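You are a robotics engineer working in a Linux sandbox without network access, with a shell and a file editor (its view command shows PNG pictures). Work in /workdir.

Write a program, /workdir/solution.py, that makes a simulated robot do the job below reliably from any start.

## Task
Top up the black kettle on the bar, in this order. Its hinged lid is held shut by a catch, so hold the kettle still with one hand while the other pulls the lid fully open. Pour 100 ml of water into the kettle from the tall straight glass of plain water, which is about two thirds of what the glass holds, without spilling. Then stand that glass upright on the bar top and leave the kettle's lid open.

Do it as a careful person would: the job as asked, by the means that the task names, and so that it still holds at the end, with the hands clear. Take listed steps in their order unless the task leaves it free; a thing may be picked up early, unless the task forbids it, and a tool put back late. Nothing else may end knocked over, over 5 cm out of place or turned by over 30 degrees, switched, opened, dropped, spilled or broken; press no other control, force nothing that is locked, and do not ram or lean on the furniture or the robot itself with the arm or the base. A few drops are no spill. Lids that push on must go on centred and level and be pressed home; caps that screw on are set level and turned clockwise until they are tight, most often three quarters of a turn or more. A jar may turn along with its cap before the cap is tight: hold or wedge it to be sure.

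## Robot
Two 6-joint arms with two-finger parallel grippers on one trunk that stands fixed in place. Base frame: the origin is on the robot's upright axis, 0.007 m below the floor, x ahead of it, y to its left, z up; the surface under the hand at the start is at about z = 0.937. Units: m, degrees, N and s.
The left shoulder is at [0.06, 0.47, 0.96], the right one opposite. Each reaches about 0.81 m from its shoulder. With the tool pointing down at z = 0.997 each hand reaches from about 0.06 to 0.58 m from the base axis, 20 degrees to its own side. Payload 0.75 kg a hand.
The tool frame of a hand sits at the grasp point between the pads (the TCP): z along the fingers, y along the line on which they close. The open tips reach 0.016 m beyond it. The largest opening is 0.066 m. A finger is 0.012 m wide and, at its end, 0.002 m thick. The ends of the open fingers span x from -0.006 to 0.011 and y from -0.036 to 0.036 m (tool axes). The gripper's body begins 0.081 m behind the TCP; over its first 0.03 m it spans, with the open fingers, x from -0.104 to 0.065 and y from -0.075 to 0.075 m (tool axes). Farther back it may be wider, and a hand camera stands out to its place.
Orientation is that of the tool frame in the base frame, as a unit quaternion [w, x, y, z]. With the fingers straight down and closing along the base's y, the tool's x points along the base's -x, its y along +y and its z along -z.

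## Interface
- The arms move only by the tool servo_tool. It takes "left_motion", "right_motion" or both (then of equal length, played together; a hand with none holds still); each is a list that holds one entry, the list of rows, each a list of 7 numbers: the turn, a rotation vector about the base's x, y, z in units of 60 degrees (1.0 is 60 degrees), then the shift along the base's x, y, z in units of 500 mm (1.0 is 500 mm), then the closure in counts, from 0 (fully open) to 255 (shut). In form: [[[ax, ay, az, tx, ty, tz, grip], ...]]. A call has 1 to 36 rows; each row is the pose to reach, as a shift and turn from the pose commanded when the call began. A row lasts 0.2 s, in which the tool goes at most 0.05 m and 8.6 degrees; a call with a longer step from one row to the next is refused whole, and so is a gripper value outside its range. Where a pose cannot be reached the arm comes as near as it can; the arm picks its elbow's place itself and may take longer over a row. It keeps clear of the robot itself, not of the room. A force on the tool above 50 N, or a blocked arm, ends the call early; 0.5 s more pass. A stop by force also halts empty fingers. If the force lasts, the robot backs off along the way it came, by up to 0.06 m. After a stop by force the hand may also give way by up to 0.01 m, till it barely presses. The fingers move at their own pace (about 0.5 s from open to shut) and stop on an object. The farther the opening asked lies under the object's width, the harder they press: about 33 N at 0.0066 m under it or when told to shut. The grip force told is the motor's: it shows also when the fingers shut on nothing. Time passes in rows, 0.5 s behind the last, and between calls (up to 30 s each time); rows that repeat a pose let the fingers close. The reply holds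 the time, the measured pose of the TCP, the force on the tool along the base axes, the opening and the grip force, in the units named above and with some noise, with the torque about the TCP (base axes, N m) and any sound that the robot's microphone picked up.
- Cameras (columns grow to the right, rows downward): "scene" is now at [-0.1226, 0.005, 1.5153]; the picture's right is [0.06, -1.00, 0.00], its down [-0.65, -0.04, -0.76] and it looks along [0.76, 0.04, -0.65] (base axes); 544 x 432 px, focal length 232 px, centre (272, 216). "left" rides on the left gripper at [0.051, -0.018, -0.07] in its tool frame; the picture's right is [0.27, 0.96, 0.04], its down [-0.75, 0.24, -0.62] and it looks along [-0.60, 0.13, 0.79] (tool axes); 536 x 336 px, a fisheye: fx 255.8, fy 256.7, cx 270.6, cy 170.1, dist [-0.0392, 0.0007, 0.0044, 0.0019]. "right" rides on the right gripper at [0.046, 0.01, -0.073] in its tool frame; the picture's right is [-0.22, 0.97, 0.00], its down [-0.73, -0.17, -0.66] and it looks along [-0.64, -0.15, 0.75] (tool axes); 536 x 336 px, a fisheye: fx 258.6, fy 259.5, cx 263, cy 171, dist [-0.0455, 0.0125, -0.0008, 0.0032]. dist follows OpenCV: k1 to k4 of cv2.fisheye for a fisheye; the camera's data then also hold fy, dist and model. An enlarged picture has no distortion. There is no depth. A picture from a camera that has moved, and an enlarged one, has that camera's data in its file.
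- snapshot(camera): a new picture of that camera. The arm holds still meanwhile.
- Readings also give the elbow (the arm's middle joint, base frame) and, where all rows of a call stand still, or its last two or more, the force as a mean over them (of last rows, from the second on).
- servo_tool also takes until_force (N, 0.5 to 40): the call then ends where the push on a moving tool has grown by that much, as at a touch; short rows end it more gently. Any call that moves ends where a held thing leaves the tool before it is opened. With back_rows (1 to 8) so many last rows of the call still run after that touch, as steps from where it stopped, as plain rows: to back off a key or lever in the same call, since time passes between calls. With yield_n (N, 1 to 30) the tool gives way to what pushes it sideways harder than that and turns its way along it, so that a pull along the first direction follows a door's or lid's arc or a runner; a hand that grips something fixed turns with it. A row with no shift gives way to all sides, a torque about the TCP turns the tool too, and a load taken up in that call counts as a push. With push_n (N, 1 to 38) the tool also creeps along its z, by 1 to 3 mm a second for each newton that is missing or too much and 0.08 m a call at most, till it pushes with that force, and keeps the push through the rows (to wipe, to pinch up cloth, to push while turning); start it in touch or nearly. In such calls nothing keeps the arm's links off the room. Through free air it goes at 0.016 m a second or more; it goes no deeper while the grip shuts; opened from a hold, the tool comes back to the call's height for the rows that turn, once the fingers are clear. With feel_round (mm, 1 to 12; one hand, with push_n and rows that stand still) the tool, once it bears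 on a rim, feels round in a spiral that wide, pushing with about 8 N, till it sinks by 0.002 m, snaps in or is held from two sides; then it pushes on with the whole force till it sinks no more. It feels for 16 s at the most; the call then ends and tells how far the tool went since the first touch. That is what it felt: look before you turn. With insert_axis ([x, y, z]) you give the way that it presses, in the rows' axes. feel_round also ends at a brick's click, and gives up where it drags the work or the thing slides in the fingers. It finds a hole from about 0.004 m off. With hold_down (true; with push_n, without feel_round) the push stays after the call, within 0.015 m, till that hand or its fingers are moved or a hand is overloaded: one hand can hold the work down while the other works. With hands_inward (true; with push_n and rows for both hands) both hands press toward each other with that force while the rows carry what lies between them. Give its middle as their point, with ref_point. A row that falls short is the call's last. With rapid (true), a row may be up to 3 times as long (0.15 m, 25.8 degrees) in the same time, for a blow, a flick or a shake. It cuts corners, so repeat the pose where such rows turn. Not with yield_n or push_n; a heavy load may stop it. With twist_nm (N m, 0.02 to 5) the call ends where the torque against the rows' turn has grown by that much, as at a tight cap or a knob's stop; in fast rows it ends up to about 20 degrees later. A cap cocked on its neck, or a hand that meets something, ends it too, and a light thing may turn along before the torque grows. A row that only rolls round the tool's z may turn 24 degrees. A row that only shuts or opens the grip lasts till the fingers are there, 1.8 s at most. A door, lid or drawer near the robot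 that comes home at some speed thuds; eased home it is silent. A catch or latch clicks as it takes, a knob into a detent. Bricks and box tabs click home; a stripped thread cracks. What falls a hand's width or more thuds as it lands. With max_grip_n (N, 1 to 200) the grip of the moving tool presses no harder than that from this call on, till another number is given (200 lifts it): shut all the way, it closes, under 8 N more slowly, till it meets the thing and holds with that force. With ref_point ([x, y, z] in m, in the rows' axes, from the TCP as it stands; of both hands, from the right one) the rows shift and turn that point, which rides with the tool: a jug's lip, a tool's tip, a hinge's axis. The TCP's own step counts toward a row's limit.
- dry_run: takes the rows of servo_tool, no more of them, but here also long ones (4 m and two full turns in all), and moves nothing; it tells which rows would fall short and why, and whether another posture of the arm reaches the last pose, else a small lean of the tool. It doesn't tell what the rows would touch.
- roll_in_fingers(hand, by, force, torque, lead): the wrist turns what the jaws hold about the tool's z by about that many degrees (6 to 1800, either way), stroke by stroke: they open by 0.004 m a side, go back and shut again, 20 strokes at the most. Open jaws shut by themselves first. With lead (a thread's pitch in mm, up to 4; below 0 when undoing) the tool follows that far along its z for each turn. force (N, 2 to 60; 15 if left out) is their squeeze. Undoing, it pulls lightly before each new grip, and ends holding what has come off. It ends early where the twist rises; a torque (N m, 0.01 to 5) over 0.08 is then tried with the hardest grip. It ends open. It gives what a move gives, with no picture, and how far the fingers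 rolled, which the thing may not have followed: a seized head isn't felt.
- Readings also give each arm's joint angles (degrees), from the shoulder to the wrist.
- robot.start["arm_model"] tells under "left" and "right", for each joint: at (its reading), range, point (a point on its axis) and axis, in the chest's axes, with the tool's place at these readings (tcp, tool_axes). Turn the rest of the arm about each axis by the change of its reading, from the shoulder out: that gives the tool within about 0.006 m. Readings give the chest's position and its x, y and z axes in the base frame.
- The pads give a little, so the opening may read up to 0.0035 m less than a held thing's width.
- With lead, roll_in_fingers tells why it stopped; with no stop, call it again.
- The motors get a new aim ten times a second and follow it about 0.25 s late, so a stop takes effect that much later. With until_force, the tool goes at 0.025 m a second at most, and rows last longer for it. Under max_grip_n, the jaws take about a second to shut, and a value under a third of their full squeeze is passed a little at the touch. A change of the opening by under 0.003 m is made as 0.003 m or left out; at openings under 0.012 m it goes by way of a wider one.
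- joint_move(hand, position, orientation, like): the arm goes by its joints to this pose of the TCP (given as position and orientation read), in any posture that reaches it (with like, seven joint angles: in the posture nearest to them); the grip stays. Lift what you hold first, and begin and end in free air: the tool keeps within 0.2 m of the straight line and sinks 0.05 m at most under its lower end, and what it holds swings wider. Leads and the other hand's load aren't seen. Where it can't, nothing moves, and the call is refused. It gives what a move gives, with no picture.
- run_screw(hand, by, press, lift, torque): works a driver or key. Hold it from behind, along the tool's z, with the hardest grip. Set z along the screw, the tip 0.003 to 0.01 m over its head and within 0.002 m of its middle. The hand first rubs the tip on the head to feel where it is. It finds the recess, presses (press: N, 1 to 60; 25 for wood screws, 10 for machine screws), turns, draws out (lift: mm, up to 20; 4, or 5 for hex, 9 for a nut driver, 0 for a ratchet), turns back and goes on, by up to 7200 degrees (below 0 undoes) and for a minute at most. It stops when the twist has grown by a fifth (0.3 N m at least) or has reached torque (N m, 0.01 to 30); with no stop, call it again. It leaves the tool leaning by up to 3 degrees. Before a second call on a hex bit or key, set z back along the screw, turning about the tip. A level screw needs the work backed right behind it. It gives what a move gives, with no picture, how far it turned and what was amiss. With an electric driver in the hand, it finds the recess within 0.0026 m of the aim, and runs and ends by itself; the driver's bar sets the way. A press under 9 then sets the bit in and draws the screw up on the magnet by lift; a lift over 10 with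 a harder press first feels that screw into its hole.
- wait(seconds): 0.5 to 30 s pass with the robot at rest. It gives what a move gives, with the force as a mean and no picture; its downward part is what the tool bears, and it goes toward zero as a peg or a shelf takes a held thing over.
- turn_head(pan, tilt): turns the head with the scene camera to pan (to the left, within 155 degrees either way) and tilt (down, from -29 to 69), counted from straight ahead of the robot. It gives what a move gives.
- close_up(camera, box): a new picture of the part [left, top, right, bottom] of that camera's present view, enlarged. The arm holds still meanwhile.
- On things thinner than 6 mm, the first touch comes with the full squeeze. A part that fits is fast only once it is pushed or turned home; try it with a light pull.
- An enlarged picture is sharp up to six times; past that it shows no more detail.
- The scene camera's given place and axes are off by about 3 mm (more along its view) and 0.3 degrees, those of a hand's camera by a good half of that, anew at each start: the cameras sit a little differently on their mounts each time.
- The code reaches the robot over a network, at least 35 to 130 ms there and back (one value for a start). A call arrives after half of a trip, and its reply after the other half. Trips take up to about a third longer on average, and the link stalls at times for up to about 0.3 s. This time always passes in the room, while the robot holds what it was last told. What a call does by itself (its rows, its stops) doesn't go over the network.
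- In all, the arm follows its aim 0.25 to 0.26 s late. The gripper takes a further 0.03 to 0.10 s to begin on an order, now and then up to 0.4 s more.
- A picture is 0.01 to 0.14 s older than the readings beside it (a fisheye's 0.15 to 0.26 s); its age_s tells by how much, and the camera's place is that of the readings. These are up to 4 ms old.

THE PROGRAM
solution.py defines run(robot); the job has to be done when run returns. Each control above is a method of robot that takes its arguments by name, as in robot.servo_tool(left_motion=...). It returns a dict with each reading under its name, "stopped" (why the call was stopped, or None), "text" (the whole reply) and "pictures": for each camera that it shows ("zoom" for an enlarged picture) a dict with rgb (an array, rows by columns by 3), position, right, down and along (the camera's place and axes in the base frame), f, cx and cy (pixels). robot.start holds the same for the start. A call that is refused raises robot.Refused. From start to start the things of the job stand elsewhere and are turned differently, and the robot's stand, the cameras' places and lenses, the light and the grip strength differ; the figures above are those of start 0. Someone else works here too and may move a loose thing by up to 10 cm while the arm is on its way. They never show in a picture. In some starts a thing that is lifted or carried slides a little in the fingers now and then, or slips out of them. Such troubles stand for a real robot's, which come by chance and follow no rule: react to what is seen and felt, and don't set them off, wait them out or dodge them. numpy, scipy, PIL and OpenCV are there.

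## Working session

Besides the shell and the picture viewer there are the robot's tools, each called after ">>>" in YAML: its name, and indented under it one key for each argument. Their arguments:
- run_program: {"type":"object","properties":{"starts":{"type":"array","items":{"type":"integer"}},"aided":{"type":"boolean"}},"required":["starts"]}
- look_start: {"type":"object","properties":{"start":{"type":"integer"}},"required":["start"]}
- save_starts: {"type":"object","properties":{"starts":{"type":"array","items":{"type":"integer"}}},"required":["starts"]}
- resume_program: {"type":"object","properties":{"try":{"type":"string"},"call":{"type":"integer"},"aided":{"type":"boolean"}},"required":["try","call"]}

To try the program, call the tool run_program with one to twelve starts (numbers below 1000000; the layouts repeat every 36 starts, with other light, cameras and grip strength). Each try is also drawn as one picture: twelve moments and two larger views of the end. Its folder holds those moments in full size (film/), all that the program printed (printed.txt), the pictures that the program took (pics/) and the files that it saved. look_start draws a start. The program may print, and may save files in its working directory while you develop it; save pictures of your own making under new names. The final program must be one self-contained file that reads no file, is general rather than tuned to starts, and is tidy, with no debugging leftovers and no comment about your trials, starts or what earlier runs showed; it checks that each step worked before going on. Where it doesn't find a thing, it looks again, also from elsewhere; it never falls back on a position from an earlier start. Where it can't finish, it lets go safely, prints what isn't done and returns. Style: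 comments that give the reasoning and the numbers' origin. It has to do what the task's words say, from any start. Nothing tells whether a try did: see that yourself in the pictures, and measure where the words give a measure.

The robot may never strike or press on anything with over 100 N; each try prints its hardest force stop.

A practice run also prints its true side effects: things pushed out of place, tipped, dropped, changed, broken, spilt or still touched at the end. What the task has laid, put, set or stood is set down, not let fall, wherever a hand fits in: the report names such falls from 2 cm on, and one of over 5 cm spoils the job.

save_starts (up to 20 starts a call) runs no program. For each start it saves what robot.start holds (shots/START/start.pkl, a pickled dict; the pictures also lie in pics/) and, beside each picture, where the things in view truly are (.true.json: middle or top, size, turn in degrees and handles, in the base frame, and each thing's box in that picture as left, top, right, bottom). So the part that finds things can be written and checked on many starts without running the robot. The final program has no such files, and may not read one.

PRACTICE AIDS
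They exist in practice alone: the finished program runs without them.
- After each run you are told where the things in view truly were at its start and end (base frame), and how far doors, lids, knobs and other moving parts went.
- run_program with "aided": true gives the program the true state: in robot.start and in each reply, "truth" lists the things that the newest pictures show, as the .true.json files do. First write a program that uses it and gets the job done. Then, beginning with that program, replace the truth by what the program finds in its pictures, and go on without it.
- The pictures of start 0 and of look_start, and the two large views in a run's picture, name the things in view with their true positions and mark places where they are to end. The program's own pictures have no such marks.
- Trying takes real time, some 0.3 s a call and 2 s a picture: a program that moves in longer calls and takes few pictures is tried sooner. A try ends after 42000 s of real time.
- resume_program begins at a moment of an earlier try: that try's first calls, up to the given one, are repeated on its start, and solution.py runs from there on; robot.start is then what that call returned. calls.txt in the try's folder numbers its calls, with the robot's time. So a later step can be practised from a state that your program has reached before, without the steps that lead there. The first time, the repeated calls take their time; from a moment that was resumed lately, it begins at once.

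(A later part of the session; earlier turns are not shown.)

```bash
cd /workdir && cat src/70_plans*
```

```text
# ---------------------------------------------------------------- grasps and plans
# The shoulders stand 0.94 m apart, so the kettle is near the end of one arm's reach and no
# single grasp suits every turn of it. Each step has a family of grasps with a cost each, and
# takes the best one that an arm can carry through.
STAND_OFF = 0.13  # from here the hand's camera sees the whole thing
AJAR = 0.046  # the opening for handle and knob: 12 mm to spare on either side
OVERPULL = FULLY_OPEN + 3 * DEG  # from 75 degrees on the lid stays open; at 94 the kettle tips
OFF_KNOB = shift(-0.02, 0, -0.03), shift(-0.03, 0, -0.08)  # backward, and away from the lid
PIVOT = shift(-0.04)  # pushed sideways at its handle, the kettle turns about this point
LIFT = shift(z=0.05)
LEAST_TILT, MOST_TILT = 20 * DEG, 86 * DEG  # of the glass, beside the kettle
Way = namedtuple("Way", "merit arm bend index poses q")


def aimed(at, heading, pitch):
    """The tool at a point, fingers closing level; the pads' middle is 2 mm off the TCP."""
    return pose(at=at) @ turn(Z, heading * DEG) @ turn(Y, (90 + pitch) * DEG) @ shift(-0.002)


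def coming_in(grasps, near, dip=0.0):
    """Four poses for each grasp: for a first look, for a near look, half way in, and the grasp."""
    return grasps[:, None] @ shift([dip, 0, 0, 0], 0, [-STAND_OFF, -near, -near / 2, 0])


def fitting_kettle(entries, costs):
    """Those grasps at which the open hand stays 4 mm off the kettle and 12 mm over the bar."""
    balls = hand_balls(AJAR)
    p = carry(entries, balls[:, :3])
    spare = (np.min([to_kettle(p), to_switch(p), p[..., 2] - 0.008], 0) - balls[:, 3]).min((1, 2))
    return entries[spare > 0.004], (costs + 50 * np.maximum(0, 0.009 - spare))[spare > 0.004]


def handle_grasps():
    """Best is the upright bar, from behind and deep in the fingers, where they are wide. The
    top bar, taken from the side, is a poorer hold, but nearer when the handle points away."""
    height, heading, pitch, depth = grid([0.095, 0.125], np.arange(80, 281, 10),
                                         [0, 12, 24, 36], [0.004, 0.02])
    upright = aimed(np.c_[0.132 - 0.064 * height, 0 * height, height], heading, pitch) @ shift(z=depth)
    costs = 0.25 * ((heading - 180) / 90) ** 2 + np.abs(pitch - 12) / 150 + 0.25 * (depth < 0.01)
    heading, pitch, flip = grid(np.r_[80:131:10, 230:281:10], [0, 12, 24, 36], [1, -1])
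    along = aimed(np.zeros(3), heading, pitch)[:, :3, 2]
    closing = unit(np.cross(X, along)) * flip[:, None]
    top = pose(np.stack([np.cross(closing, along), closing, along], -1), (0.091, 0, 0.18))
    return fitting_kettle(coming_in(np.r_[upright, top @ shift(-0.002)], 0.07),
                          np.r_[costs, np.full(len(top), 0.9)])


def knob_grasps():
    """From the side, so that the hand can roll over with the lid. The hand's camera looks
    upward, so the first look is taken from 5 cm lower, where it sees the kettle's body."""
    heading, pitch = grid(np.arange(0, 360, 10), [16, 22, 30, 40, 55])
    return fitting_kettle(coming_in(aimed(KNOB, heading, pitch) @ shift(z=-0.002), 0.055, 0.05),
                          np.abs(pitch - 22) / 100)


HANDLE_GRASPS, KNOB_GRASPS = handle_grasps(), knob_grasps()


def ways(room, thing, arms, poses, costs, least=-np.inf, count=1, laden=0, near=None):
    """The best rows of tool poses, given in a thing's frame, that an arm can go through without
    a jump and 12 mm clear of all else. In the last `laden` poses it bears the glass.
    Among equals the posture wins that is nearest to the arm's present one, or to `near`."""
    postures, tools = [(arm, bend) for arm in arms for bend in (1, -1)], getattr(room, thing) @ poses
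    q = np.array([arm.angles(tools, bend) for arm, bend in postures])
    spare = leeway(q).min(-1)
    merit = np.minimum((spare + 4 * DEG) / (18 * DEG), 1) - costs
    if laden:
        share = burden(q[:, :, -laden:]).max(-1) / [[arm.strength] for arm, _ in postures]
        merit -= np.interp(share, [0.93, 0.97, 1, 1.025], [0, 0.12, 0.6, 1.5], right=np.inf)
    good = (spare > 6 * DEG) & (merit > least) & np.all(np.abs(np.diff(q, axis=2)) < 50 * DEG, (2, 3))
    rank = 0.12 * sweep(q[:, :, 0] - ([[arm.q] for arm, _ in postures] if near is None else near)) - merit
    ranking, hand, found = np.argwhere(good)[np.argsort(rank[good])], hand_balls(WIDE), []
    for batch in np.split(ranking, [4, 16, 64]):
        if len(batch) and len(found) < count:
            balls = carry(tools[batch[:, 1]], hand[:, :3]), hand[:, 3]
            found += [Way(merit[k, i], *postures[k], i, poses[i], q[k, i])
                      for k, i in batch[room.clearance(balls, thing).min(1) > 0.012]]
    return found[:count]


def lookout(room, arm):
    """A tool pose high over the bar's side, from which the hand's camera sees behind the kettle."""
    way = (carry(room.bar, [-0.1, 0.05, 0]) - SHOULDER[arm.side]) * [1, 1, 0]
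    at = SHOULDER[arm.side] + unit(way) * np.clip(norm(way) - 0.33, 0.25, 0.42)
    return aimed([*at[:2], room.bar[2, 3] + 0.25], bearing(way) / DEG, 62)


def plan_opening(room, arms, merit):
    """The ways of the hand that holds the handle and of the one that swings the knob over."""
    entries, costs = KNOB_GRASPS
    swing = lid_pose(np.linspace(0, OVERPULL, 7)[1:]) @ entries[:, -1:]
    knobs = np.concatenate([entries, swing, swing[:, -1:] @ OFF_KNOB], 1)
    pairs = []
    for holder, opener in (arms, arms[::-1]):
        pulls = ways(room, "kettle", [opener], knobs, costs, merit, 20)
        holds = pulls and ways(room, "kettle", [holder], *HANDLE_GRASPS, merit, 30)
        pairs += [(hold, pull) for hold in holds for pull in pulls]
    for hold, pull in sorted(pairs, key=lambda pair: -pair[0].merit - pair[1].merit):
        holding = arm_balls(hold.arm.side, hold.q[-1], 2 * HANDLE_RADIUS)
        if apart(arm_balls(pull.arm.side, pull.q, AJAR), holding).min() > 0.02:
            return hold, pull
    return None


def glass_ways(room, arm, load, least=-np.inf, near=None):
    """The best way, if any, to take the glass so that it sits at `load` in the tool, or to set
    it down from there. Room beside the kettle is worth a turn away from the glass's x."""
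    headings = np.arange(-180, 180, 5)
    entries = coming_in(turn(Z, headings * DEG) @ inverse(load), 0.08)
    poses, hand = np.concatenate([entries, LIFT @ entries[:, -1:]], 1), hand_balls(WIDE)
    centres = carry(inverse(room.kettle) @ room.glass @ poses, hand[:, :3])
    spare = (to_kettle(centres, room.lid) - hand[:, 3]).min((1, 2))
    costs = np.abs(headings) / 1000 + 10 * np.maximum(0, 0.04 - spare)
    return ways(room, "glass", [arm], poses, costs, least, laden=0 if room.carried else 2, near=near)


def tipped(heading, spin, gap, tilt):
    """The pouring glass in the kettle's frame. It swings round the near rim, `gap` away from it,
    with its lip 55 mm farther on: at the tilts that pour, just short of the kettle's middle."""
    return (turn(Z, heading) @ shift(-RIM_RADIUS, 0, RIM_HEIGHT) @ turn(Y, tilt)
            @ shift(-gap - glass_radius(GLASS_HEIGHT), 0, 0.055 - GLASS_HEIGHT) @ turn(Z, spin))


def pour_styles(load):
    """The ways of tipping a glass that sits at `load` in the tool, such that hand and glass
    miss the open kettle: their tool poses, their costs and their numbers for tipped()."""
    heading, across, gap = grid(np.arange(0, 360, 10) * DEG, np.r_[-80:-39:10, 40:81:10] * DEG,
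                                [0.022, 0.032, 0.042])
    styles, hand = np.c_[heading, across - bearing(load[2, :3]), gap], hand_balls(GLASS_GAP)
    poses = tipped(*styles.T[..., None], np.linspace(LEAST_TILT, MOST_TILT, 5)) @ inverse(load)
    spare = np.min([(to_kettle(carry(poses, centres), FULLY_OPEN) - radii).min((1, 2))
                    for centres, radii in ((hand[:, :3], hand[:, 3]), glass_balls(load))], 0)
    costs = 8 * (gap - gap.min()) + 50 * np.maximum(0, 0.02 - spare)
    return poses[spare > 0.01], costs[spare > 0.01], styles[spare > 0.01]


# The glass is taken near its centre of mass and deep in the fingers, where they are wide, so
# that it cannot swing. Lower down, the hand's camera would meet the bar.
GRIP_HEIGHT = 0.068
LOADS = inverse(aimed(GRIP_HEIGHT * Z, 0, np.array([18, 26, 14, 36])) @ shift(z=0.022))
POURS = [pour_styles(load)[:2] for load in LOADS]


def glass_grasps():
    """For sliding the glass over the bar: low, so that it does not tip; the fingertips reach
    farthest, but hold it less well."""
    heading, pitch, depth = grid(np.arange(0, 360, 10), [16, 26], [0.004, 0.022])
    grasps = aimed(np.outer(np.where(pitch < 20, 0.064, 0.05), Z), heading, pitch) @ shift(z=depth)
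    return coming_in(grasps, 0.08), 0.1 * (pitch < 20) + 0.2 * (depth < 0.01)


def glass_arm(room, arms):
    return min(arms, key=lambda arm: norm(place(room.glass) - SHOULDER[arm.side]))


def plan_draw(room, arms, berth):
    """The shortest way, if any, to slide the glass to where it can be lifted with ease: if it
    can be had, a place that is `berth` away from the kettle and from the kettle's home."""
    arm, kettles = glass_arm(room, arms), place(np.array([room.kettle, room.kettle_home]))
    length, angle = grid(np.arange(0.05, 0.3, 0.025), np.arange(-80, 81, 20) * DEG)
    moves = length[:, None] * turn(Z, bearing(SHOULDER[arm.side] - place(room.glass)) + angle)[:, :3, 0]
    lacking = np.maximum(0, berth - norm(place(room.glass) + moves[:, None] - kettles).min(1))
    for move in moves[np.argsort(length + 3 * lacking + 0.01 * np.abs(angle))]:
        path = pose(at=np.linspace(0, move, 5)) @ room.glass
        spare = room.distance(carry(path, np.outer([0.07, 0.14], Z)), "glass").min(1)
        if spare.min() > min(0.065, spare[0] - 0.002) and from_edge(room, path[-1]).min() > 0.08:
            if glass_ways(room.but(glass=path[-1]), arm, LOADS[0], 0.8):
                for way in leading_ways(room, "glass", [arm], glass_grasps(), path):
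                    return way
    return None


def plan_filling(room, arms, merit):
    """A way to take the glass such that it can also be poured, or else one that draws it nearer
    for that. Returns the way and whether it is the former."""
    arm = glass_arm(room, arms)
    pours = [(load, pour) for load, styles in zip(LOADS, POURS)
             for pour in ways(room.but(carried=True), "kettle", [arm], *styles, merit, laden=5)]
    for load, pour in pours:
        for way in glass_ways(room, arm, load, merit, pour.q[0]):
            return way, True
    way = plan_draw(room, arms, 0.22) if pours else None
    return way and (way, False)


def from_edge(room, poses):
    """How far these poses are from the bar's long and its short edges."""
    return BAR_HALF - np.abs(carry(inverse(room.bar), place(poses))[..., :2])


def slide_path(room, goal):
    """Poses of the kettle from where it stands to the goal, its pivot going straight."""
    A, B = room.kettle @ PIVOT, goal @ PIVOT
    count = 1 + int(max(norm(place(B) - place(A)) / 0.04, norm(rotvec(B @ inverse(A))) / (14 * DEG)))
    return np.r_[[A], glide(A, B, count)] @ inverse(PIVOT)


def has_room(room, kettles):
    """Whether kettles at these poses stand 3.5 cm from the bar's edge and the other things, or
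    about as far as the kettle does now or did at home."""
    def spare(poses):
        spots = carry(poses, [(0, 0, 0.145), (0.12, 0, 0.145), (0.05, -0.09, 0.145)])
        return np.c_[room.distance(spots, "kettle") - [0.08, 0.02, 0.025], from_edge(room, poses) - 0.08]
    known = spare(np.array([room.kettle, room.kettle_home])).min(0)
    return np.all(spare(kettles) > np.minimum(0.035, known - 0.008), -1)


def leading_ways(room, thing, arms, grasps, path):
    """The best way, if any, to grasp a thing, lead it along a path and let go of it."""
    moves, (entries, costs) = inverse(getattr(room, thing)) @ path, grasps
    poses = np.concatenate([entries, moves[1:] @ entries[:, -1:], moves[-1] @ entries[:, 2:0:-1]], 1)
    return ways(room, thing, arms, poses, costs)


def plan_spin(room, arms):
    """The way to turn the shut kettle on the spot by its knob, till its handle is in reach."""
    for angle in np.array([45, -45, 60, -60, 80, -80]) * DEG:
        path = room.kettle @ turn(Z, np.linspace(0, angle, 7))
        if ways(room.but(kettle=path[-1]), "kettle", arms, *HANDLE_GRASPS, 0.4) and has_room(room, path).all():
            path[1:, 2, 3] -= 0.003  # bearing down a little keeps the lid in its catch
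            for way in leading_ways(room, "kettle", arms, KNOB_GRASPS, path):
                return way
    return None


def kettle_web(room, arms):
    """Poses that the kettle may take, its present one and its home first, and the cost of
    sliding it between neighbours: the way, again what of it goes sideways, and 0.1 m a radian,
    all the dearer the poorer the best hold on the handle is there."""
    steps = np.arange(-20, 21) * 0.03
    ahead, aside, angle = grid(steps, steps, np.arange(-180, 180, 15) * DEG)
    lattice = room.kettle_home @ PIVOT @ shift(ahead, aside) @ turn(Z, angle) @ inverse(PIVOT)
    nodes = np.r_[[room.kettle, room.kettle_home], lattice]
    reach = np.max([norm((place(nodes) - at)[:, :2]) for at in SHOULDER.values()], 0)
    nodes = nodes[has_room(room, nodes) & (reach < max(0.73, *reach[:2]) + 0.03)]
    sample = [part[::3] for part in HANDLE_GRASPS]
    holds = (ways(room.but(kettle=node), "kettle", arms, *sample) for node in nodes)
    toll = np.array([2 - hold[0].merit if hold else np.inf for hold in holds])

    pivots = nodes @ PIVOT
    a, b = KDTree(np.c_[place(pivots), 0.115 * nodes[:, :2, 0]]).query_pairs(0.055, output_type="ndarray").T
    change = inverse(pivots[a]) @ pivots[b]
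    angle = bearing(change[:, :3, 0])
    skid = place(turn(Z, -angle / 2) @ change)[:, 1]
    costs = (0.001 + norm(place(change)) + np.abs(skid) + 0.1 * np.abs(angle)) * np.maximum(toll[a], toll[b])
    return nodes, csr_matrix((costs, (a, b)), (len(nodes),) * 2)


def plan_move(room, arms, suits):
    """The first slide toward the pose for the kettle that suits and is cheapest to get to and
    home from. Where the handle is out of reach at home, a pose close to it has to do."""
    nodes, web = kettle_web(room, arms)
    near = np.flatnonzero(room.astray(nodes) < 0.85)
    back = (dijkstra(web, False, near) + 0.5 * room.astray(nodes[near])[:, None]).min(0)
    there, previous = dijkstra(web, False, 0, True)
    costs = 0.8 * there + back
    for goal in np.argsort(costs)[:np.isfinite(costs).sum()]:
        if goal and suits(room.but(kettle=nodes[goal])):
            options = []  # how far one hold gets, weighed against how good a hold it is
            for stop in chain_to(goal, previous)[1:]:
                path, gain = slide_path(room, nodes[stop]), there[stop] / there[goal] + 0.5 * (stop == goal)
                if has_room(room, path).all():
                    options += [(gain * np.exp(1.5 * way.merit), stop, way)
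                                for way in leading_ways(room, "kettle", arms, HANDLE_GRASPS, path)]
            if options:
                return max(options)[2]
    return None
```

```bash
cd /workdir && cat src/50_arm* src/60_room* src/80_eyes*
```

```text
# ---------------------------------------------------------------- one arm
WIDE = 0.066  # the hand's largest opening
MOST_LAG = np.array([1.5, 4.8, 3.5, 6, 6, 8]) * DEG  # of each joint behind its aim, if all is well


def to_fingers(p, gap):
    """Roughly the distance to the two wedge-shaped fingers, in the tool frame."""
    x, y, z = p[..., 0] - 0.002, np.abs(p[..., 1]) - gap / 2, p[..., 2]
    return np.max([np.abs(x) - np.interp(z, [-0.08, -0.05, 0.016], [0.024, 0.03, 0.006]),
                   np.interp(z, [-0.08, 0.016], [0.009, 0]) - y,
                   y - np.interp(z, [-0.04, 0.016], [0.026, 0.002]), z - 0.016, -0.08 - z], 0)


class Arm:
    """Moves one arm along paths of true joint angles, and learns how its readings are off."""

    def __init__(self, robot, readings, side):
        self.robot, self.readings, self.side = robot, readings, side
        self.mount = inverse(self.read_pose()) @ View(robot.start["pictures"][side]).camera
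        # What has to be added to the readings: six joint angles and a shift. Seen against
        # the kettle, nearly all of the "2 to 6 degrees" sits in the waist and the wrist.
        self.offsets = np.zeros(9)
        self.doubt = np.diag(np.r_[np.array([0.9, 0.3, 0.3, 2.2, 2, 2.4]) * DEG, [0.003] * 3] ** 2)
        self.aim = self.read_angles() - np.array([0, 0.2, 0.3, 0, 0, 0]) * DEG  # sag at rest
        self.aim_known, self.closure = True, 0
        self.rest = self.angles(shift(-0.08) @ self.tool)  # out of the scene camera's way
        self.load = None  # the glass's pose in the tool frame while it is held
        self.strength = 1.0  # the burden that it is trusted with

    def reading(self, name):
        return self.readings[f"{self.side}_{name}"]

    def read_pose(self):
        axes = Rotation.from_quat(np.roll(self.reading("orientation"), -1)).as_matrix()
        return pose(axes, self.reading("position"))

    def read_angles(self):
        q = np.delete(self.reading("joint angles"), 2) * DEG * SENSE[self.side]
        finer = joint_angles(SHOULDER[self.side], self.read_pose(), 1)  # the pose has more digits
        return np.r_[finer[:3], q[3:]] if q[2] > CRANK + 10 * DEG else q

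    @property
    def gap(self):
        return self.reading("finger_gap")

    @property
    def q(self):
        return self.read_angles() + self.offsets[:6]

    @property
    def tool(self):
        return shift(*self.offsets[6:]) @ tool_pose(self.side, self.q)

    @property
    def stalled(self):
        return self.read_angles()[1] - self.aim[1] > MOST_LAG[1]

    def angles(self, T, bend=None):
        bend = np.copysign(1, self.q[4]) if bend is None else bend
        return joint_angles(SHOULDER[self.side] + self.offsets[6:], T, bend)

    def balls(self, q):
        centres, radii = arm_balls(self.side, q, self.gap)
        if self.load is not None:
            more = glass_balls(tool_pose(self.side, q) @ self.load)
            centres, radii = np.concatenate([centres, more[0]], -2), np.r_[radii, more[1]]
        return centres + self.offsets[6:], radii

    def trail(self, q, way, before):
        """How far each joint comes to rest from its aim after moving this way.

        Friction makes a dead band, widest in the shoulder, where it grows with the moment
        that is lifted. The degrees were read off the joints in free air.
        """
        own, held = np.array(moments(q)) * [1, self.load is not None]
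        rising = np.array([-0.2, 0.25 + 0.13 * held, -0.25 + 0.2 * held, -0.2, -0.15, -0.1]) * DEG
        falling = np.array([0.15, 1.6 + 0.18 * own + 0.25 * held, 0.95 + 0.2 * held, 0.1, 0.25, 0.1]) * DEG
        return np.where(way > 0.03 * DEG, rising, np.where(way < -0.03 * DEG, falling, before))

    def follow(self, path, speed):
        """Go through these joint angles at a share of the top speed."""
        path = np.reshape(path, (-1, 6))
        if np.isnan(path).any():
            raise Trouble(f"the {self.side} hand cannot reach that far")
        q, aims = self.read_angles(), [self.aim]
        for target in path[path[:, 4] != 0] - self.offsets[:6]:
            aim = target - self.trail(target, target - q, q - aims[-1])
            if aim[4] * aims[-1][4] < 0:
                self.play(aims[1:])
                self.jump(aim)
                aims = [self.aim]
            A, B = tool_pose(self.side, [aims[-1], aim])
            rows = max(norm(place(B) - place(A)) / 0.04, norm(rotvec(B @ inverse(A))) / (7.5 * DEG),
                       np.abs(aim - aims[-1]).max() / (12 * DEG))
            aims += list(np.linspace(aims[-1], aim, 2 + int(rows / speed))[1:])
            q = target
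        self.play(aims[1:])

    def play(self, aims, **options):
        for first in range(0, len(aims), 36):
            part = np.array(aims[first:first + 36])
            A, B = tool_pose(self.side, self.aim), tool_pose(self.side, part)
            rows = np.c_[rotvec(B @ inverse(A)) / (60 * DEG), (place(B) - place(A)) / 0.5,
                         np.full(len(B), self.closure)]
            motion = {f"{self.side}_motion": [rows.tolist()]}
            self.take_in(self.robot.servo_tool(**motion, **options), part[-1])

    def jump(self, aim):
        """A short move by the joints. Unlike rows it can pass through a straight wrist, and it
        is absolute, so the aim is known again after it. If it is refused, rows have to do."""
        T = tool_pose(self.side, aim)
        try:
            reply = self.robot.joint_move(
                hand=self.side, position=place(T).tolist(),
                orientation=np.roll(Rotation.from_matrix(T[:3, :3]).as_quat(), 1).tolist(),
                like=np.insert(aim * SENSE[self.side] / DEG, 2, 0).tolist())
        except self.robot.Refused:
            return
        self.aim_known = True
        self.take_in(reply, aim)

    def take_in(self, reply, aim):
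        """Take in the reply to a move. To fall short by little more than the dead band is no harm."""
        self.readings.update(reply)
        short = "out of reach" in reply["text"]
        self.aim, self.aim_known = aim, self.aim_known and not (short or reply["stopped"])
        if reply["stopped"] or short and np.any(np.abs(self.read_angles() - aim) > MOST_LAG):
            self.aim = self.read_angles()
            raise Trouble(reply["stopped"] or f"the {self.side} hand fell short")

    def glide_through(self, poses, speed):
        path = np.concatenate([glide(A, B) for A, B in zip(poses, poses[1:])])
        self.follow(self.angles(path), speed)

    def glide_to(self, T, speed=0.5):
        self.glide_through([self.tool, T], speed)

    def wait(self, seconds):
        self.readings.update(self.robot.wait(seconds=seconds))

    def settle(self, T, within=0.004):
        """Nudge the joints till the tool is at T, within so much along each of its axes. What is
        near enough is left alone, since a joint that turns back has to cross its dead band."""
        for _ in range(4):
            miss = carry(inverse(T), place(self.tool))
            if np.all(np.abs(miss) < within):
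                break
            goal = self.angles(T @ shift(*(miss * (np.abs(miss) < within))))
            short, slack = goal - self.q, self.read_angles() - self.aim
            short *= np.abs(short) > np.array([0.06, 0.12, 0.15, 0.4, 0.3, 0.4]) * DEG
            # A joint that already pulls harder than the dead band says keeps that pull.
            band = self.trail(goal, short, slack)
            self.play([self.aim + short + 0.9 * np.where((slack - band) * short > 0, slack - band, 0)])

    def grip(self, opening, force=200):
        self.closure = round(255 * (1 - opening / WIDE))
        self.play([self.aim] * 2, max_grip_n=force)

    def view(self, unhidden=lambda points, eye: True):
        """A picture from the hand's camera, placed by the corrected readings."""
        self.wait(0.5)  # a fisheye's picture is 0.26 s old
        picture = dict(self.robot.snapshot(camera=self.side)["pictures"][self.side])
        tool, gap = self.tool, self.gap
        picture.update(zip(("right", "down", "along", "position"), (tool @ self.mount)[:3].T))

        def past_fingers(points, eye):
            steps = np.minimum(np.arange(0.02, 0.125, 0.004)[:, None], norm(points - eye))
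            rays = carry(inverse(tool), eye + steps[..., None] * unit(points - eye))
            return (to_fingers(rays, gap).min(0) > 0.003) & unhidden(points, eye)
        return View(picture, past_fingers)

    def seeming(self, T):
        """How each offset would make a thing at pose T seem to shift and turn, in its frame."""
        nudges = 1e-4 * np.eye(9)
        tools = pose(at=self.offsets[6:] + nudges[:, 6:]) @ tool_pose(self.side, self.q + nudges[:, :6])
        seen = inverse(T) @ self.tool @ inverse(tools) @ T
        return np.c_[place(seen), rotvec(seen)].T / 1e-4

    def freedom(self, T):
        """The rows for fit() that stand for the doubt about the offsets, which drift with posture."""
        self.doubt += np.diag(np.r_[np.array([0.1, 0.1, 0.1, 0.3, 0.3, 0.3]) * DEG, [0.0025] * 3] ** 2)
        return (self.seeming(T) @ np.linalg.cholesky(self.doubt)).T

    def calibrate(self, T, seen, spread):
        """A Kalman step: a thing known to be at pose T seemed to be at `seen`."""
        H, miss = self.seeming(T), inverse(T) @ seen
        gain = self.doubt @ H.T @ np.linalg.inv(H @ self.doubt @ H.T + np.diag(spread) ** 2)
        self.offsets += gain @ np.r_[place(miss), rotvec(miss)]
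        self.doubt -= gain @ H @ self.doubt


# ---------------------------------------------------------------- the room, and ways through it
BAR_HALF = np.array([0.3725, 0.605])  # half the bar top's depth and width


class Room:
    """What is known to stand where. The bar's frame lies in the middle of its top."""

    def __init__(self):
        self.bar = self.kettle = self.kettle_home = self.glass = None
        self.lid, self.level = 0.0, USUAL_LEVEL
        self.carried = False  # while the glass is, self.glass tells where it stood

    def to_fixtures(self, points):
        """The distance to the bar top and to the zones where the bar's other things are kept."""
        x, y, z = np.moveaxis(carry(inverse(self.bar), points), -1, 0)
        glasses = z - 0.16  # till it is found, the water glass may stand anywhere
        if self.glass is not None:  # the others stand at the back, and not close to it
            glasses = np.maximum(to_corner(0.08 - x, glasses),
                                 0.085 - norm((points - place(self.glass))[..., :2]))
        flasks = np.maximum(to_corner(0.02 - x, y + 0.32), z - 0.25)
        return np.min([z, glasses, flasks, 0.25 - x, to_corner(0.13 - x, 0.45 - y),
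                       to_corner(-0.13 - x, y + 0.56)], 0)

    def distance(self, points, without=None):
        """The distance to the nearest obstacle, leaving out the thing that is named."""
        distance = self.to_fixtures(points)
        if without != "kettle" and self.kettle is not None:
            p = carry(inverse(self.kettle), points)
            distance = np.min([distance, to_kettle(p, self.lid), to_switch(p)], 0)
        if without != "glass" and self.glass is not None and not self.carried:
            distance = np.minimum(distance, to_glass(carry(inverse(self.glass), points)))
        return distance

    def clearance(self, balls, without=None):
        return (self.distance(balls[0], without) - balls[1]).min(-1)

    def astray(self, kettles):
        """How far these poses are from the kettle's home; 1 is the task's 5 cm or 30 degrees."""
        change, spots = inverse(self.kettle_home) @ kettles, [(0, 0, 0), (0.031, 0, 0)]  # axis, middle
        return np.maximum(norm(carry(change, spots) - spots).max(-1) / 0.05,
                          np.abs(bearing(change[..., :3, 0])) / (30 * DEG))

    def but(self, **changes):
        other = Room()
        vars(other).update(vars(self), **changes)
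        return other


def apart(moving, still):
    """The least distance between two sets of balls."""
    return (norm(moving[0][..., None, :] - still[0]) - still[1] - moving[1][:, None]).min((-1, -2))


def glass_balls(T):
    """Balls that cover the glass at pose T: a row along it, and its two edges."""
    edges = lathe(np.array([(0.027, 0.003), (0.029, GLASS_HEIGHT - 0.003)]), 12).reshape(-1, 3)
    row = np.linspace(0.02, GLASS_HEIGHT - 0.02, 8)[:, None] * Z
    return carry(T, np.r_[row, edges]), np.r_[np.full(8, 0.032), np.full(len(edges), 0.004)]


def joint_line(a, b):
    """Joint angles from a (left out) to b. The wrist goes through straight on its own."""
    if a[4] * b[4] < 0:
        flip = np.tile(a + (b - a) * a[4] / (a[4] - b[4]), (3, 1))
        flip[:, 4] = np.sign([a[4], 0, b[4]]) * 12 * DEG
        return np.r_[joint_line(a, flip[0]), flip[1:], joint_line(flip[2], b)]
    return np.linspace(a, b, 2 + int(sweep(b - a) / 0.02))[1:]


def sweep(change):
    """About how far a change of joint angles moves the hand: each joint's lever (m)."""
    return norm(change * [0.6, 0.6, 0.45, 0.15, 0.2, 0.1])


def chain_to(node, previous):
    """The nodes on the way to this one, from dijkstra's table of predecessors."""
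    return chain_to(previous[node], previous) + [node] if node >= 0 else []


def route(arm, goal, clearance):
    """Joint angles on a free way to the goal: the shortest over a web of random poses.

    It keeps 3.5 cm clear, which covers a hand that is off by 6 degrees; near its ends it is
    content with what there is.
    """
    ends, rng, count = np.array([arm.q, goal]), np.random.default_rng(0), 300
    tools, at_ends = tool_pose(arm.side, ends), clearance(ends)
    at_ends[1] = max(at_ends[1], 0.004)

    def free(q):
        wanted = np.minimum(0.035, (at_ends - 0.004 + 0.1 * sweep(q[:, None] - ends)).min(1))
        return clearance(q) > wanted

    spots = rng.dirichlet([0.5, 0.5], count) @ place(tools) + rng.normal(0.07 * Z, 0.07, (count, 3))
    poses = turn(Z, rng.normal(0, 0.6, count)) @ tools[rng.integers(2, size=count)]
    poses[:, :3, 3] = spots + rng.uniform(0, 0.25, (count, 1)) * (SHOULDER[arm.side] - spots) * [1, 1, 0]
    nodes = np.r_[arm.angles(poses[::2], np.sign(ends[0, 4])), arm.angles(poses[1::2], np.sign(goal[4]))]
    nodes = nodes[leeway(nodes) > 4 * DEG]
    nodes = np.r_[ends, nodes[free(nodes)]]
    lengths, legs = sweep(nodes[:, None] - nodes) + 0.05, {}
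    for _ in range(1500):
        chain = chain_to(1, dijkstra(lengths, indices=0, return_predecessors=True)[1])
        if len(chain) < 2:
            break
        for a, b in zip(chain, chain[1:]):
            if (a, b) not in legs:
                legs[a, b] = joint_line(nodes[a], nodes[b])
                if not free(legs[a, b]).all():
                    lengths[a, b] = np.inf
                    break
        else:
            return np.concatenate([legs[pair] for pair in zip(chain, chain[1:])])
    raise Trouble(f"the {arm.side} arm has no free way")


# ---------------------------------------------------------------- keeping an eye on the room
GOOD_MARK = 0.48  # right fits get 0.55 to 0.85, outlines on the wrong thing stay under 0.45
IN_VIEW = 0.72  # the share of a thing that has to show for it to be recognised
FAIR_MARK = 0.42  # enough where a thing is expected, and dark hands blur its outline


def box(low, high):
    return np.stack(grid(*zip(low, high)), -1)


EXTENT = {"kettle": box((-0.05, -0.15, -0.01), (0.05, 0.15, 0.3)),
          "glass": box((-0.04, -0.07, -0.01), (0.04, 0.07, 0.16))}


class Eyes:
    """Takes pictures and brings the room, the arms' offsets and the load up to date."""

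    def __init__(self, robot, room, arms):
        self.robot, self.room, self.arms = robot, room, arms
        self.scene = View(robot.start["pictures"]["scene"])

    def turn_head(self, pan):
        self.robot.turn_head(pan=pan, tilt=38)
        self.scene = View(self.robot.snapshot(camera="scene")["pictures"]["scene"])

    def cover(self, thing, looking=None):
        """The function that tells which points of a thing neither an arm nor the kettle hides."""
        balls = (arm.balls(arm.q) for arm in self.arms if arm is not looking)
        centres, radii = (np.concatenate(part) for part in zip(*balls))
        kettle, lid = self.room.kettle, self.room.lid

        def unhidden(points, eye):
            rays = unit(points - eye)
            along = np.clip(rays @ (centres - eye).T, 0, norm(points - eye)[:, None])
            free = np.all(norm(eye + along[..., None] * rays[:, None] - centres) > radii, 1)
            if thing == "kettle" or kettle is None:
                return free
            return free & in_sight(points, eye, lambda p: to_kettle(carry(inverse(kettle), p), lid), -0.002)
        return unhidden

    def enlarge(self, thing, points):
        """The View of the least part of the scene that holds these points."""
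        at, size = self.scene.pixels(points), self.scene.size
        half = size / 2 * np.clip((np.ptp(at, axis=0) / size).max(), 1 / 6, 0.7)
        middle = np.clip((at.min(0) + at.max(0)) / 2, half, size - half)
        reply = self.robot.close_up(camera="scene", box=np.r_[middle - half, middle + half].round().tolist())
        return View(reply["pictures"]["zoom"], self.cover(thing))

    def close_up(self, thing, T):
        return self.enlarge(thing, place(T) + EXTENT[thing])

    def shape(self, thing):
        return kettle_shape(self.room.lid) if thing == "kettle" else glass_shape(self.room.level)

    def share_shown(self, view, thing, T):
        """The share of a thing's outline that lies in the picture and is not hidden."""
        points = carry(T, self.shape(thing)(carry(inverse(T), view.eye))[:, :3])
        return np.mean(view.shows(points) & self.cover(thing)(points, view.eye))

    def find_bar(self):
        for pan in (None, 0, -25, 25):
            if pan is not None:
                self.turn_head(pan)
            found = fit_bar(self.scene)
            if found.mark > GOOD_MARK:
                self.room.bar = found.pose
                return
        raise Trouble("the bar is not to be seen")

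    def recognise(self, view, thing, guess):
        """Whether the thing shows near the guess; if so, the room takes it in."""
        room = self.room
        if thing == "glass":
            found, level = fit_glass(view, guess, room.level)
            if found.mark > GOOD_MARK:
                room.glass, room.level = pose(at=place(found.pose)), level
        else:  # its size in the picture also tells the height of the bar, the first time
            found, lid = fit_kettle(view, guess, 0.012 if room.kettle is None else 0.0005)
            if found.mark > GOOD_MARK:
                room.kettle, room.lid, room.bar[2, 3] = found.pose, lid, found.pose[2, 3]
        return found.mark > GOOD_MARK

    def shows_at(self, thing, guess):
        return (self.share_shown(self.scene, thing, guess) > IN_VIEW
                and self.recognise(self.close_up(thing, guess), thing, guess))

    def guesses(self, view, thing):
        shape = round_kettle_shape if thing == "kettle" else self.shape(thing)
        fits = [fit(view, shape, guess, freedoms([0.006, 0.006, 0.003], 0), 200)
                for guess in likely_places(view, self.room.bar, shape, 8)]
        return [found.pose for found in sorted(fits, key=lambda found: -found.support)[:2] if found.mark > 0.3]

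    def search(self, thing):
        """Go over the bar in three enlarged parts; returns whether the thing was found."""
        for middle in (-0.05, 0.3, -0.35) if thing == "kettle" else (0.2, -0.1, -0.35):
            part = box((-0.34, middle - 0.28, 0), (0.1, middle + 0.28, 0.2))
            view = self.enlarge(thing, carry(self.room.bar, part))
            if any(self.shows_at(thing, guess) for guess in self.guesses(view, thing)):
                return True
        return False

    def search_from(self, arm, thing):
        """Look for the thing with a hand's camera; returns whether it was found."""
        if thing == "glass":
            self.aim_at(arm, "kettle")
        view = arm.view(self.cover(thing, arm))
        return any(self.shows_at(thing, guess) or self.recognise(view, thing, guess)
                   for guess in self.guesses(view, thing))

    def check_kettle(self):
        """Make sure that the kettle stands as it did, as far as the hands let it be seen."""
        room = self.room
        if self.share_shown(self.scene, "kettle", room.kettle) > 0.35:
            found = fit(self.close_up("kettle", room.kettle), self.shape("kettle"), room.kettle,
                        freedoms([0.004, 0.004, 0], [0, 0, 3]))
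            if found.mark < FAIR_MARK or norm(place(found.pose) - place(room.kettle)) > 0.015:
                raise Trouble("the kettle does not stand as it did")
            room.kettle = found.pose

    def aim_at(self, arm, thing):
        """Correct an arm's readings by how its camera sees a thing; returns whether it did.

        The kettle is the landmark. The glass shows its place better from close by than from
        the head, so there most of a sideways miss is put down to the glass.
        """
        view, T = arm.view(self.cover(thing, arm)), getattr(self.room, thing)
        loose = 0.008 if thing == "glass" else 0.001
        freedom = np.r_[arm.freedom(T), freedoms([loose, loose, 0], 0)]
        found = max((fit(view, self.shape(thing), T, width * freedom) for width in (0.8, 1.6)),
                    key=lambda found: found.support)
        if found.mark < GOOD_MARK:
            return False
        in_tool, middle = inverse(arm.tool) @ found.pose, shift(z=0.06) if thing == "glass" else shift(0.03, 0, 0.17)
        turns = np.array([1, 1, 1e5] if thing == "glass" else [0.5, 0.5, 1]) * DEG
        arm.calibrate(T @ middle, found.pose @ middle, np.r_[loose, loose, 0.001, turns])
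        if thing == "glass":
            self.room.glass = shift(*(place(arm.tool @ in_tool @ middle) - place(T))[:2]) @ T
        return True

    def check_load(self, arm):
        """See whether the held glass has slid in the fingers; returns the View and its pose."""
        view, T = arm.view(), arm.tool @ arm.load
        freedom = freedoms([0.003, 0.0015, 0.004], [0.7, 2, 0], GRIP_HEIGHT * Z)
        found = max((fit(view, held_glass_shape, T, width * freedom) for width in (1, 3)),
                    key=lambda found: found.support)
        if found.mark < GOOD_MARK:
            raise Trouble("the glass does not sit in the hand as it should")
        ends = np.outer([0, GLASS_HEIGHT], Z)
        if norm(carry(found.pose, ends) - carry(T, ends)).max() > 0.003:  # more than the fit's noise
            arm.load = inverse(arm.tool) @ found.pose
        return view, found.pose
```

```bash
cd /workdir && cat dev/trace.py dev/spy.py dev/s.sh dev/ed.py dev/t12.py dev/p2.py
```

```text
import time as _t, traceback as _tb
PICS=[]; S=None; J=None; OUT=[]
def _wrap(owner,name,after=None,before=None):
    f=owner[name] if isinstance(owner,dict) else getattr(owner,name)
    def g(*a,**k):
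        if before: before(*a,**k)
        r=f(*a,**k)
        if after: after(r,*a,**k)
        return r
    owner.__setitem__(name,g) if isinstance(owner,dict) else setattr(owner,name,g)
_last=[]
_wrap(globals(),'fit',lambda r,v,sh,g,fr,*a:_last.append((r,v,g,fr)))
def _d(D): return fm(np.r_[place(D)*1e3,bearing(D[:3,0])/DEG],0)
def _err(thing):
    r=J.room
    if thing=='kettle' and 'kettle' in S.truth and r.kettle is not None: return fm(np.r_[(place(r.kettle)-place(S.K()))*1e3,bearing((inverse(S.K())@r.kettle)[:3,0])/DEG],0)+f" lid {r.lid/DEG:.0f}/{S.truth['kettle lid']['now']} tilt {S.truth['kettle']['tilt']}"
    if thing=='glass' and r.glass is not None: return (fm((place(r.glass)-place(S.G()))*1e3,0) if 'tall glass' in S.truth else '')+f' level {r.level*1e3:.1f}'
    return _d(r.kettle)+f' lid {r.lid/DEG:.0f}' if thing=='kettle' and r.kettle is not None else ''
def _keep(tag,n,text,**k):
    if not _last: return log(tag,'no look')
    f,v,g,fr=max(_last[-n:],key=lambda x:x[0].support); r=J.room; pic=dict(v.picture); pic['rgb']=cv2.imencode('.png',pic['rgb'])[1]
    log(f'P{len(PICS)}',tag,[round(x[0].mark,2) for x in _last[-n:]],round(f.support),text)
    PICS.append(dict(tag=tag,pic=pic,fit=tuple(f),guess=g,freedom=fr,room=dict(vars(r)),truth=dict(S.truth),tools=[a.tool for a in J.arms],gaps=[a.gap for a in J.arms],balls=[a.balls(a.q) for a in J.arms],**k)); _last.clear()
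_wrap(Eyes,'recognise',lambda r,e,v,th,g:_keep('rec '+th,1,f'{r} '+_err(th)))
_wrap(Eyes,'guesses',lambda r,e,v,th:_keep('guess '+th,8,''),lambda *a:_last.clear())
_wrap(Eyes,'aim_at',lambda r,e,a,th:_keep('aim '+th,2,f'{r} {a.side} {fm(a.offsets[:6]/DEG)} {fm(a.offsets[6:]*1e3)} '+(_err(th) if th=='glass' else ''),side=a.side))
def _guard(name,fn):
    f=getattr(Eyes,name)
    def g(*a):
        _last.clear(); r=None
        try: r=f(*a); return r
        finally: fn(r,*a)
    setattr(Eyes,name,g)
_guard('check_kettle',lambda r,e:_keep('check',1,_err('kettle')))
def _g(r,e,a):
    f,v,g,fr=max(_last[-2:],key=lambda x:x[0].support); D=inverse(g)@f.pose; G=a.tool@a.load; t=S.truth.get('tall glass',{})
    _keep('gauge',2,f"slip {fm((carry(D,GRIP_HEIGHT*Z)-GRIP_HEIGHT*Z)*1e3)} {fm(rotvec(D)/DEG)} tilt {np.arccos(min(1,G[2,2]))/DEG:.1f}/{t.get('tilt')} "+(fm((carry(G,.075*Z)-t['centre'])*1e3,0) if t else '')+f' burden {burden(a.q):.2f}',side=a.side)
_guard('check_load',_g)
def _rl(r,v,T,e):
    if J.room.carried: PICS[-1]['level']=r; log(f'LEVEL {r*1e3:.1f} expected {e*1e3:.1f}')
_wrap(globals(),'read_level',_rl)
MOVES=[]
def _pl(r,a,aims,**k):
    if len(aims): MOVES.append((a.side,a.read_angles(),np.array(aims[-8:]),a.load is not None,a.closure,a.reading('contact_force')))
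_wrap(Arm,'play',_pl)
def desc(G): return f"({bearing(G[:3,2])/DEG%360:.0f},{-np.arcsin(G[2,2])/DEG:.0f},z{G[2,3]:.2f})"
_goal=[]
def _lead(j,w,th,b):
    if w:
        D=w.poses[-3]@inverse(w.poses[3]); _goal[:]=[(th,getattr(j.room,th)@D)]; log('LEAD',th,w.arm.side,desc(w.poses[3]),round(w.merit,2),_d(D))
        OUT.append(f'{w.arm.side[0]}{bearing(D[:3,0])/DEG:.0f}' if th=='kettle' else 'G'+w.arm.side[0])
_wrap(Job,'lead',None,_lead)
def _sv(r,j):
    if _goal: th,T=_goal.pop(); log('SLID err',_d(inverse(T)@getattr(j.room,th)))
_wrap(Job,'survey',_sv)
_wrap(Job,'open_lid',lambda r,j,h,p:S.truth and S.zoom(carry(j.room.kettle,.2*Z),4,'pulled'),lambda j,h,p:(OUT.append('O'),log('OPEN',h.arm.side,desc(h.poses[3]),round(h.merit,2),desc(p.poses[3]),round(p.merit,2))))
_lv=[]
_wrap(Job,'fill',None,lambda j,w:(OUT.append('P'+w.arm.side[0]),_lv.append(j.room.level),log('FILL',w.arm.side,desc(w.poses[3]),round(w.merit,2))))
_wrap(Job,'pour',None,lambda j,a,st:log('POUR',fm(st[:2]/DEG,0),st[2]))
def _w(r,a,sec):
    if sec>=3:
        G=a.tool@a.load
        if S.truth: S.zoom(carry(G,.12*Z),4)
        log('TIPPED',round(np.arccos(G[2,2])/DEG,1),'lip',fm(carry(inverse(J.room.kettle)@G,.15*Z)*1e3,0))
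_wrap(Arm,'wait',_w)

def print(*a): log(*a); _print(*[str(x)[:100] if str(x).startswith('Trouble') else x for x in a])
def run(robot):
    global S,J
    S=Spy(robot); J=Job(S)
    try: J.work()
    except Exception: print([l[:150] for l in _tb.format_exc().splitlines() if '^^' not in l][-7:])
    finally:
        print(*OUT,fm(np.array(J.levels)*1e3),'scene',fm(np.array(_lv[:1]+[J.room.level])*1e3)); _pk.dump(PICS,open('pics.pkl','wb')); _pk.dump(MOVES,open('moves.pkl','wb'))
import pickle as _pk
_print=print
def log(*a):
    with np.printoptions(precision=4,suppress=True,linewidth=250), open('log.txt','a') as f: _print(*a,file=f)
def fm(a,k=1): return '['+' '.join(f'{x:.{k}f}' for x in np.ravel(a))+']'
class Spy:
    def __init__(s,r):
        s.r=r; s.start=r.start; s.Refused=r.Refused; s.n=0; s.truth={}; s.last={}; s.all=[]; s.note('start',{},r.start)
    def note(s,name,kw,r):
        s.last.update({k:v for k,v in r.items() if k.startswith(('left_','right_'))})
        for t in r.get('truth',[]): s.truth[t['name']]=t
        s.all.append((name,{k:v for k,v in r.items() if k!='pictures'},dict(s.truth),dict(s.last)))
        if name in('servo_tool','joint_move'):
            h=kw.get('hand') or ('left' if 'left_motion' in kw else 'right')
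            x={k:v for k,v in r.items() if not k.startswith(('left_','right_','chest','head','left joints','right joints')) and 'mean' not in k and k not in('time','text','pictures','truth','stopped')}
            log(f"  #{s.n} {h[0]} t{r['time']}",fm(r[h+'_position'],3),'F',fm(r[h+'_contact_force'],0),'gap',r[h+'_finger_gap'],r[h+'_finger_force'],(r['stopped'] or '')[:90],{k:v for k,v in x.items() if k!='stops so far'} or '')
    def __getattr__(s,name):
        def f(**kw):
            s.n+=1; r=getattr(s.r,name)(**kw); s.note(name,kw,r); return r
        return f
    def K(s):
        k=s.truth['kettle']; return shift(*k['centre'][:2],k['foot_top_z'][0])@turn(Z,k['yaw']*DEG)@shift(-0.0305)
    def G(s):
        k=s.truth['tall glass']; return shift(*k['centre'][:2],k['foot_top_z'][0])
    def zoom(s,P,z=4,tag=''):
        p=s.start['pictures']['scene'] if not hasattr(s,'_sc') or callable(s._sc) else s._sc
        u=View(p).pixels(np.array(P)); w=np.array([272,216])/z; u=np.clip(u,w,[544,432]-w)
        r=s.close_up(camera='scene',box=[int(round(x)) for x in (*(u-w),*(u+w))]); s.tell(tag); return r['pictures']['zoom']
    def tell(s,tag=''):
        if 'kettle' not in s.truth: return
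        k=s.truth['kettle']; g=s.truth.get('tall glass',{})
        log('TRUTH',tag,'K',k['centre'],k['yaw'],k['tilt'],'lid',s.truth['kettle lid']['now'],'G',g.get('centre'),g.get('tilt'))
    def save(s): _pk.dump(s.all,open('log.pkl','wb'))
#!/bin/sh
# short log of a run
grep -v '^  #' runs/$1/log.txt | grep -v 'aim kettle \[0.[6-9].*True\|check \[0.[5-9]\|rec kettle \[0.[6-9]\|guess kettle\|rec glass \[0.[7-9]' | cut -c1-${2:-110}
import glob
def rep(f,a,b):
    f=glob.glob(f'/workdir/src/{f}*')[0] if f[0].isdigit() else '/workdir/'+f
    s=open(f).read(); assert s.count(a)==1,(f,s.count(a),a[:60]); open(f,'w').write(s.replace(a,b))
def cut(f,a,z,b):
    """replace from a up to (not including) z"""
    f=glob.glob(f'/workdir/src/{f}*')[0] if f[0].isdigit() else '/workdir/'+f
    s=open(f).read(); assert s.count(a)==1,(f,s.count(a),a[:60]); i=s.index(a); j=s.index(z,i+1) if z else len(s); open(f,'w').write(s[:i]+b+s[j:])
def run(robot):
    S=Spy(robot); rd=dict(robot.start); rd.update(robot.wait(seconds=.5))
    robot.start['pictures']={c:robot.snapshot(camera=c)['pictures'][c] for c in('left','right','scene')}
    h=Arm(S,rd,'left'); a=Arm(S,rd,'right'); a.closure=h.closure=255
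    S.zoom(place(a.tool),5); K=S.K(); T0=a.tool; H0=h.tool; a.jump(a.aim); R=K[:3,:3]
    def look(t):
        tx=rd['text']; S.zoom(place(a.tool),4); k=S.truth['kettle']
        print(t,'tilt',k['tilt'],'lid',S.truth['kettle lid']['now'],'z',k['foot_top_z'][0],'knob',fm((place(a.tool)-place(T0))@R*1e3,0),fm(a.reading('contact_force')@R,0),a.gap,'hold',fm((place(h.tool)-place(H0))@R*1e3,0),[l for l in tx.splitlines() if 'sound' in l or 'click' in l])
    look('0')
    for d in np.arange(1,9)*.006:
        a.follow(a.angles(shift(*(R@[FWD*d,0,d]))@T0),.15); look(f'{d*1e3:.0f}')
        if S.truth['kettle lid']['now']>5: break
FWD=-.15
"""offline play of Job.advance; args: layouts (n>=36: disturbed + noisy slides)"""
exec(open('dev/sim.py').read())
f=lambda D:f"({D[0,3]*100:.0f},{D[1,3]*100:.0f},{bearing(D[:3,0])/DEG:.0f})"
class J(Job):
    def lead(s,way,th,b):
        D=way.poses[-3]@inverse(way.poses[3]); D[2,3]=0; setattr(s.room,th,getattr(s.room,th)@D@shift(*s.rng.normal(0,.003,2))@turn(Z,s.rng.normal(0,1.5*DEG)))
        s.o.append(f"{'G' if th=='glass' else 'spin' if b is OFF_KNOB else ''}{way.arm.side[0]}{f(D)}{way.merit:.1f}")
    def open_lid(s,h,p): s.room.lid=FULLY_OPEN; s.o.append('O')
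    def fill(s,w): s.levels=[.07,.033]; s.o.append('P'+w.arm.side[0])
def one(n):
    j=J(FR); r=j.room=mkroom(n%36); j.o=[]; j.rng=np.random.default_rng(n); t=time.process_time()
    while n>=36:
        th=j.rng.choice(['kettle','glass']); a=j.rng.uniform(0,6.28); T=shift(*(j.rng.uniform(.04,.1)*np.array([np.cos(a),np.sin(a)])))@getattr(r,th); u=r.but(**{th:T})
        if from_edge(u,T).min()>.09 and u.clearance(glass_balls(shift(z=.03)@u.glass),'glass')>.02 and min(norm((place(T)-x)[:2]) for x in SHOULDER.values())<.75:
            setattr(r,th,T); j.o.append(th[0]); break
    r.kettle_home=r.kettle
    try:
        for i in range(22):
            if not j.advance(): break
        else: j.o.append('FAIL long')
    except Trouble: j.o.append('FAIL')
    return [n,*j.o,round(r.astray(r.kettle),1),f'{time.process_time()-t:.0f}s']
if __name__=='__main__':
    import multiprocessing as mp
    ns=eval(sys.argv[1]); N=[]
    for x in mp.Pool(2).imap(one,ns):
        N.append(len(x)-3)
        if len(ns)<10 or len(x)>12 or 'FAIL' in str(x): print(*x,flush=True)
    print(np.bincount(N))
```

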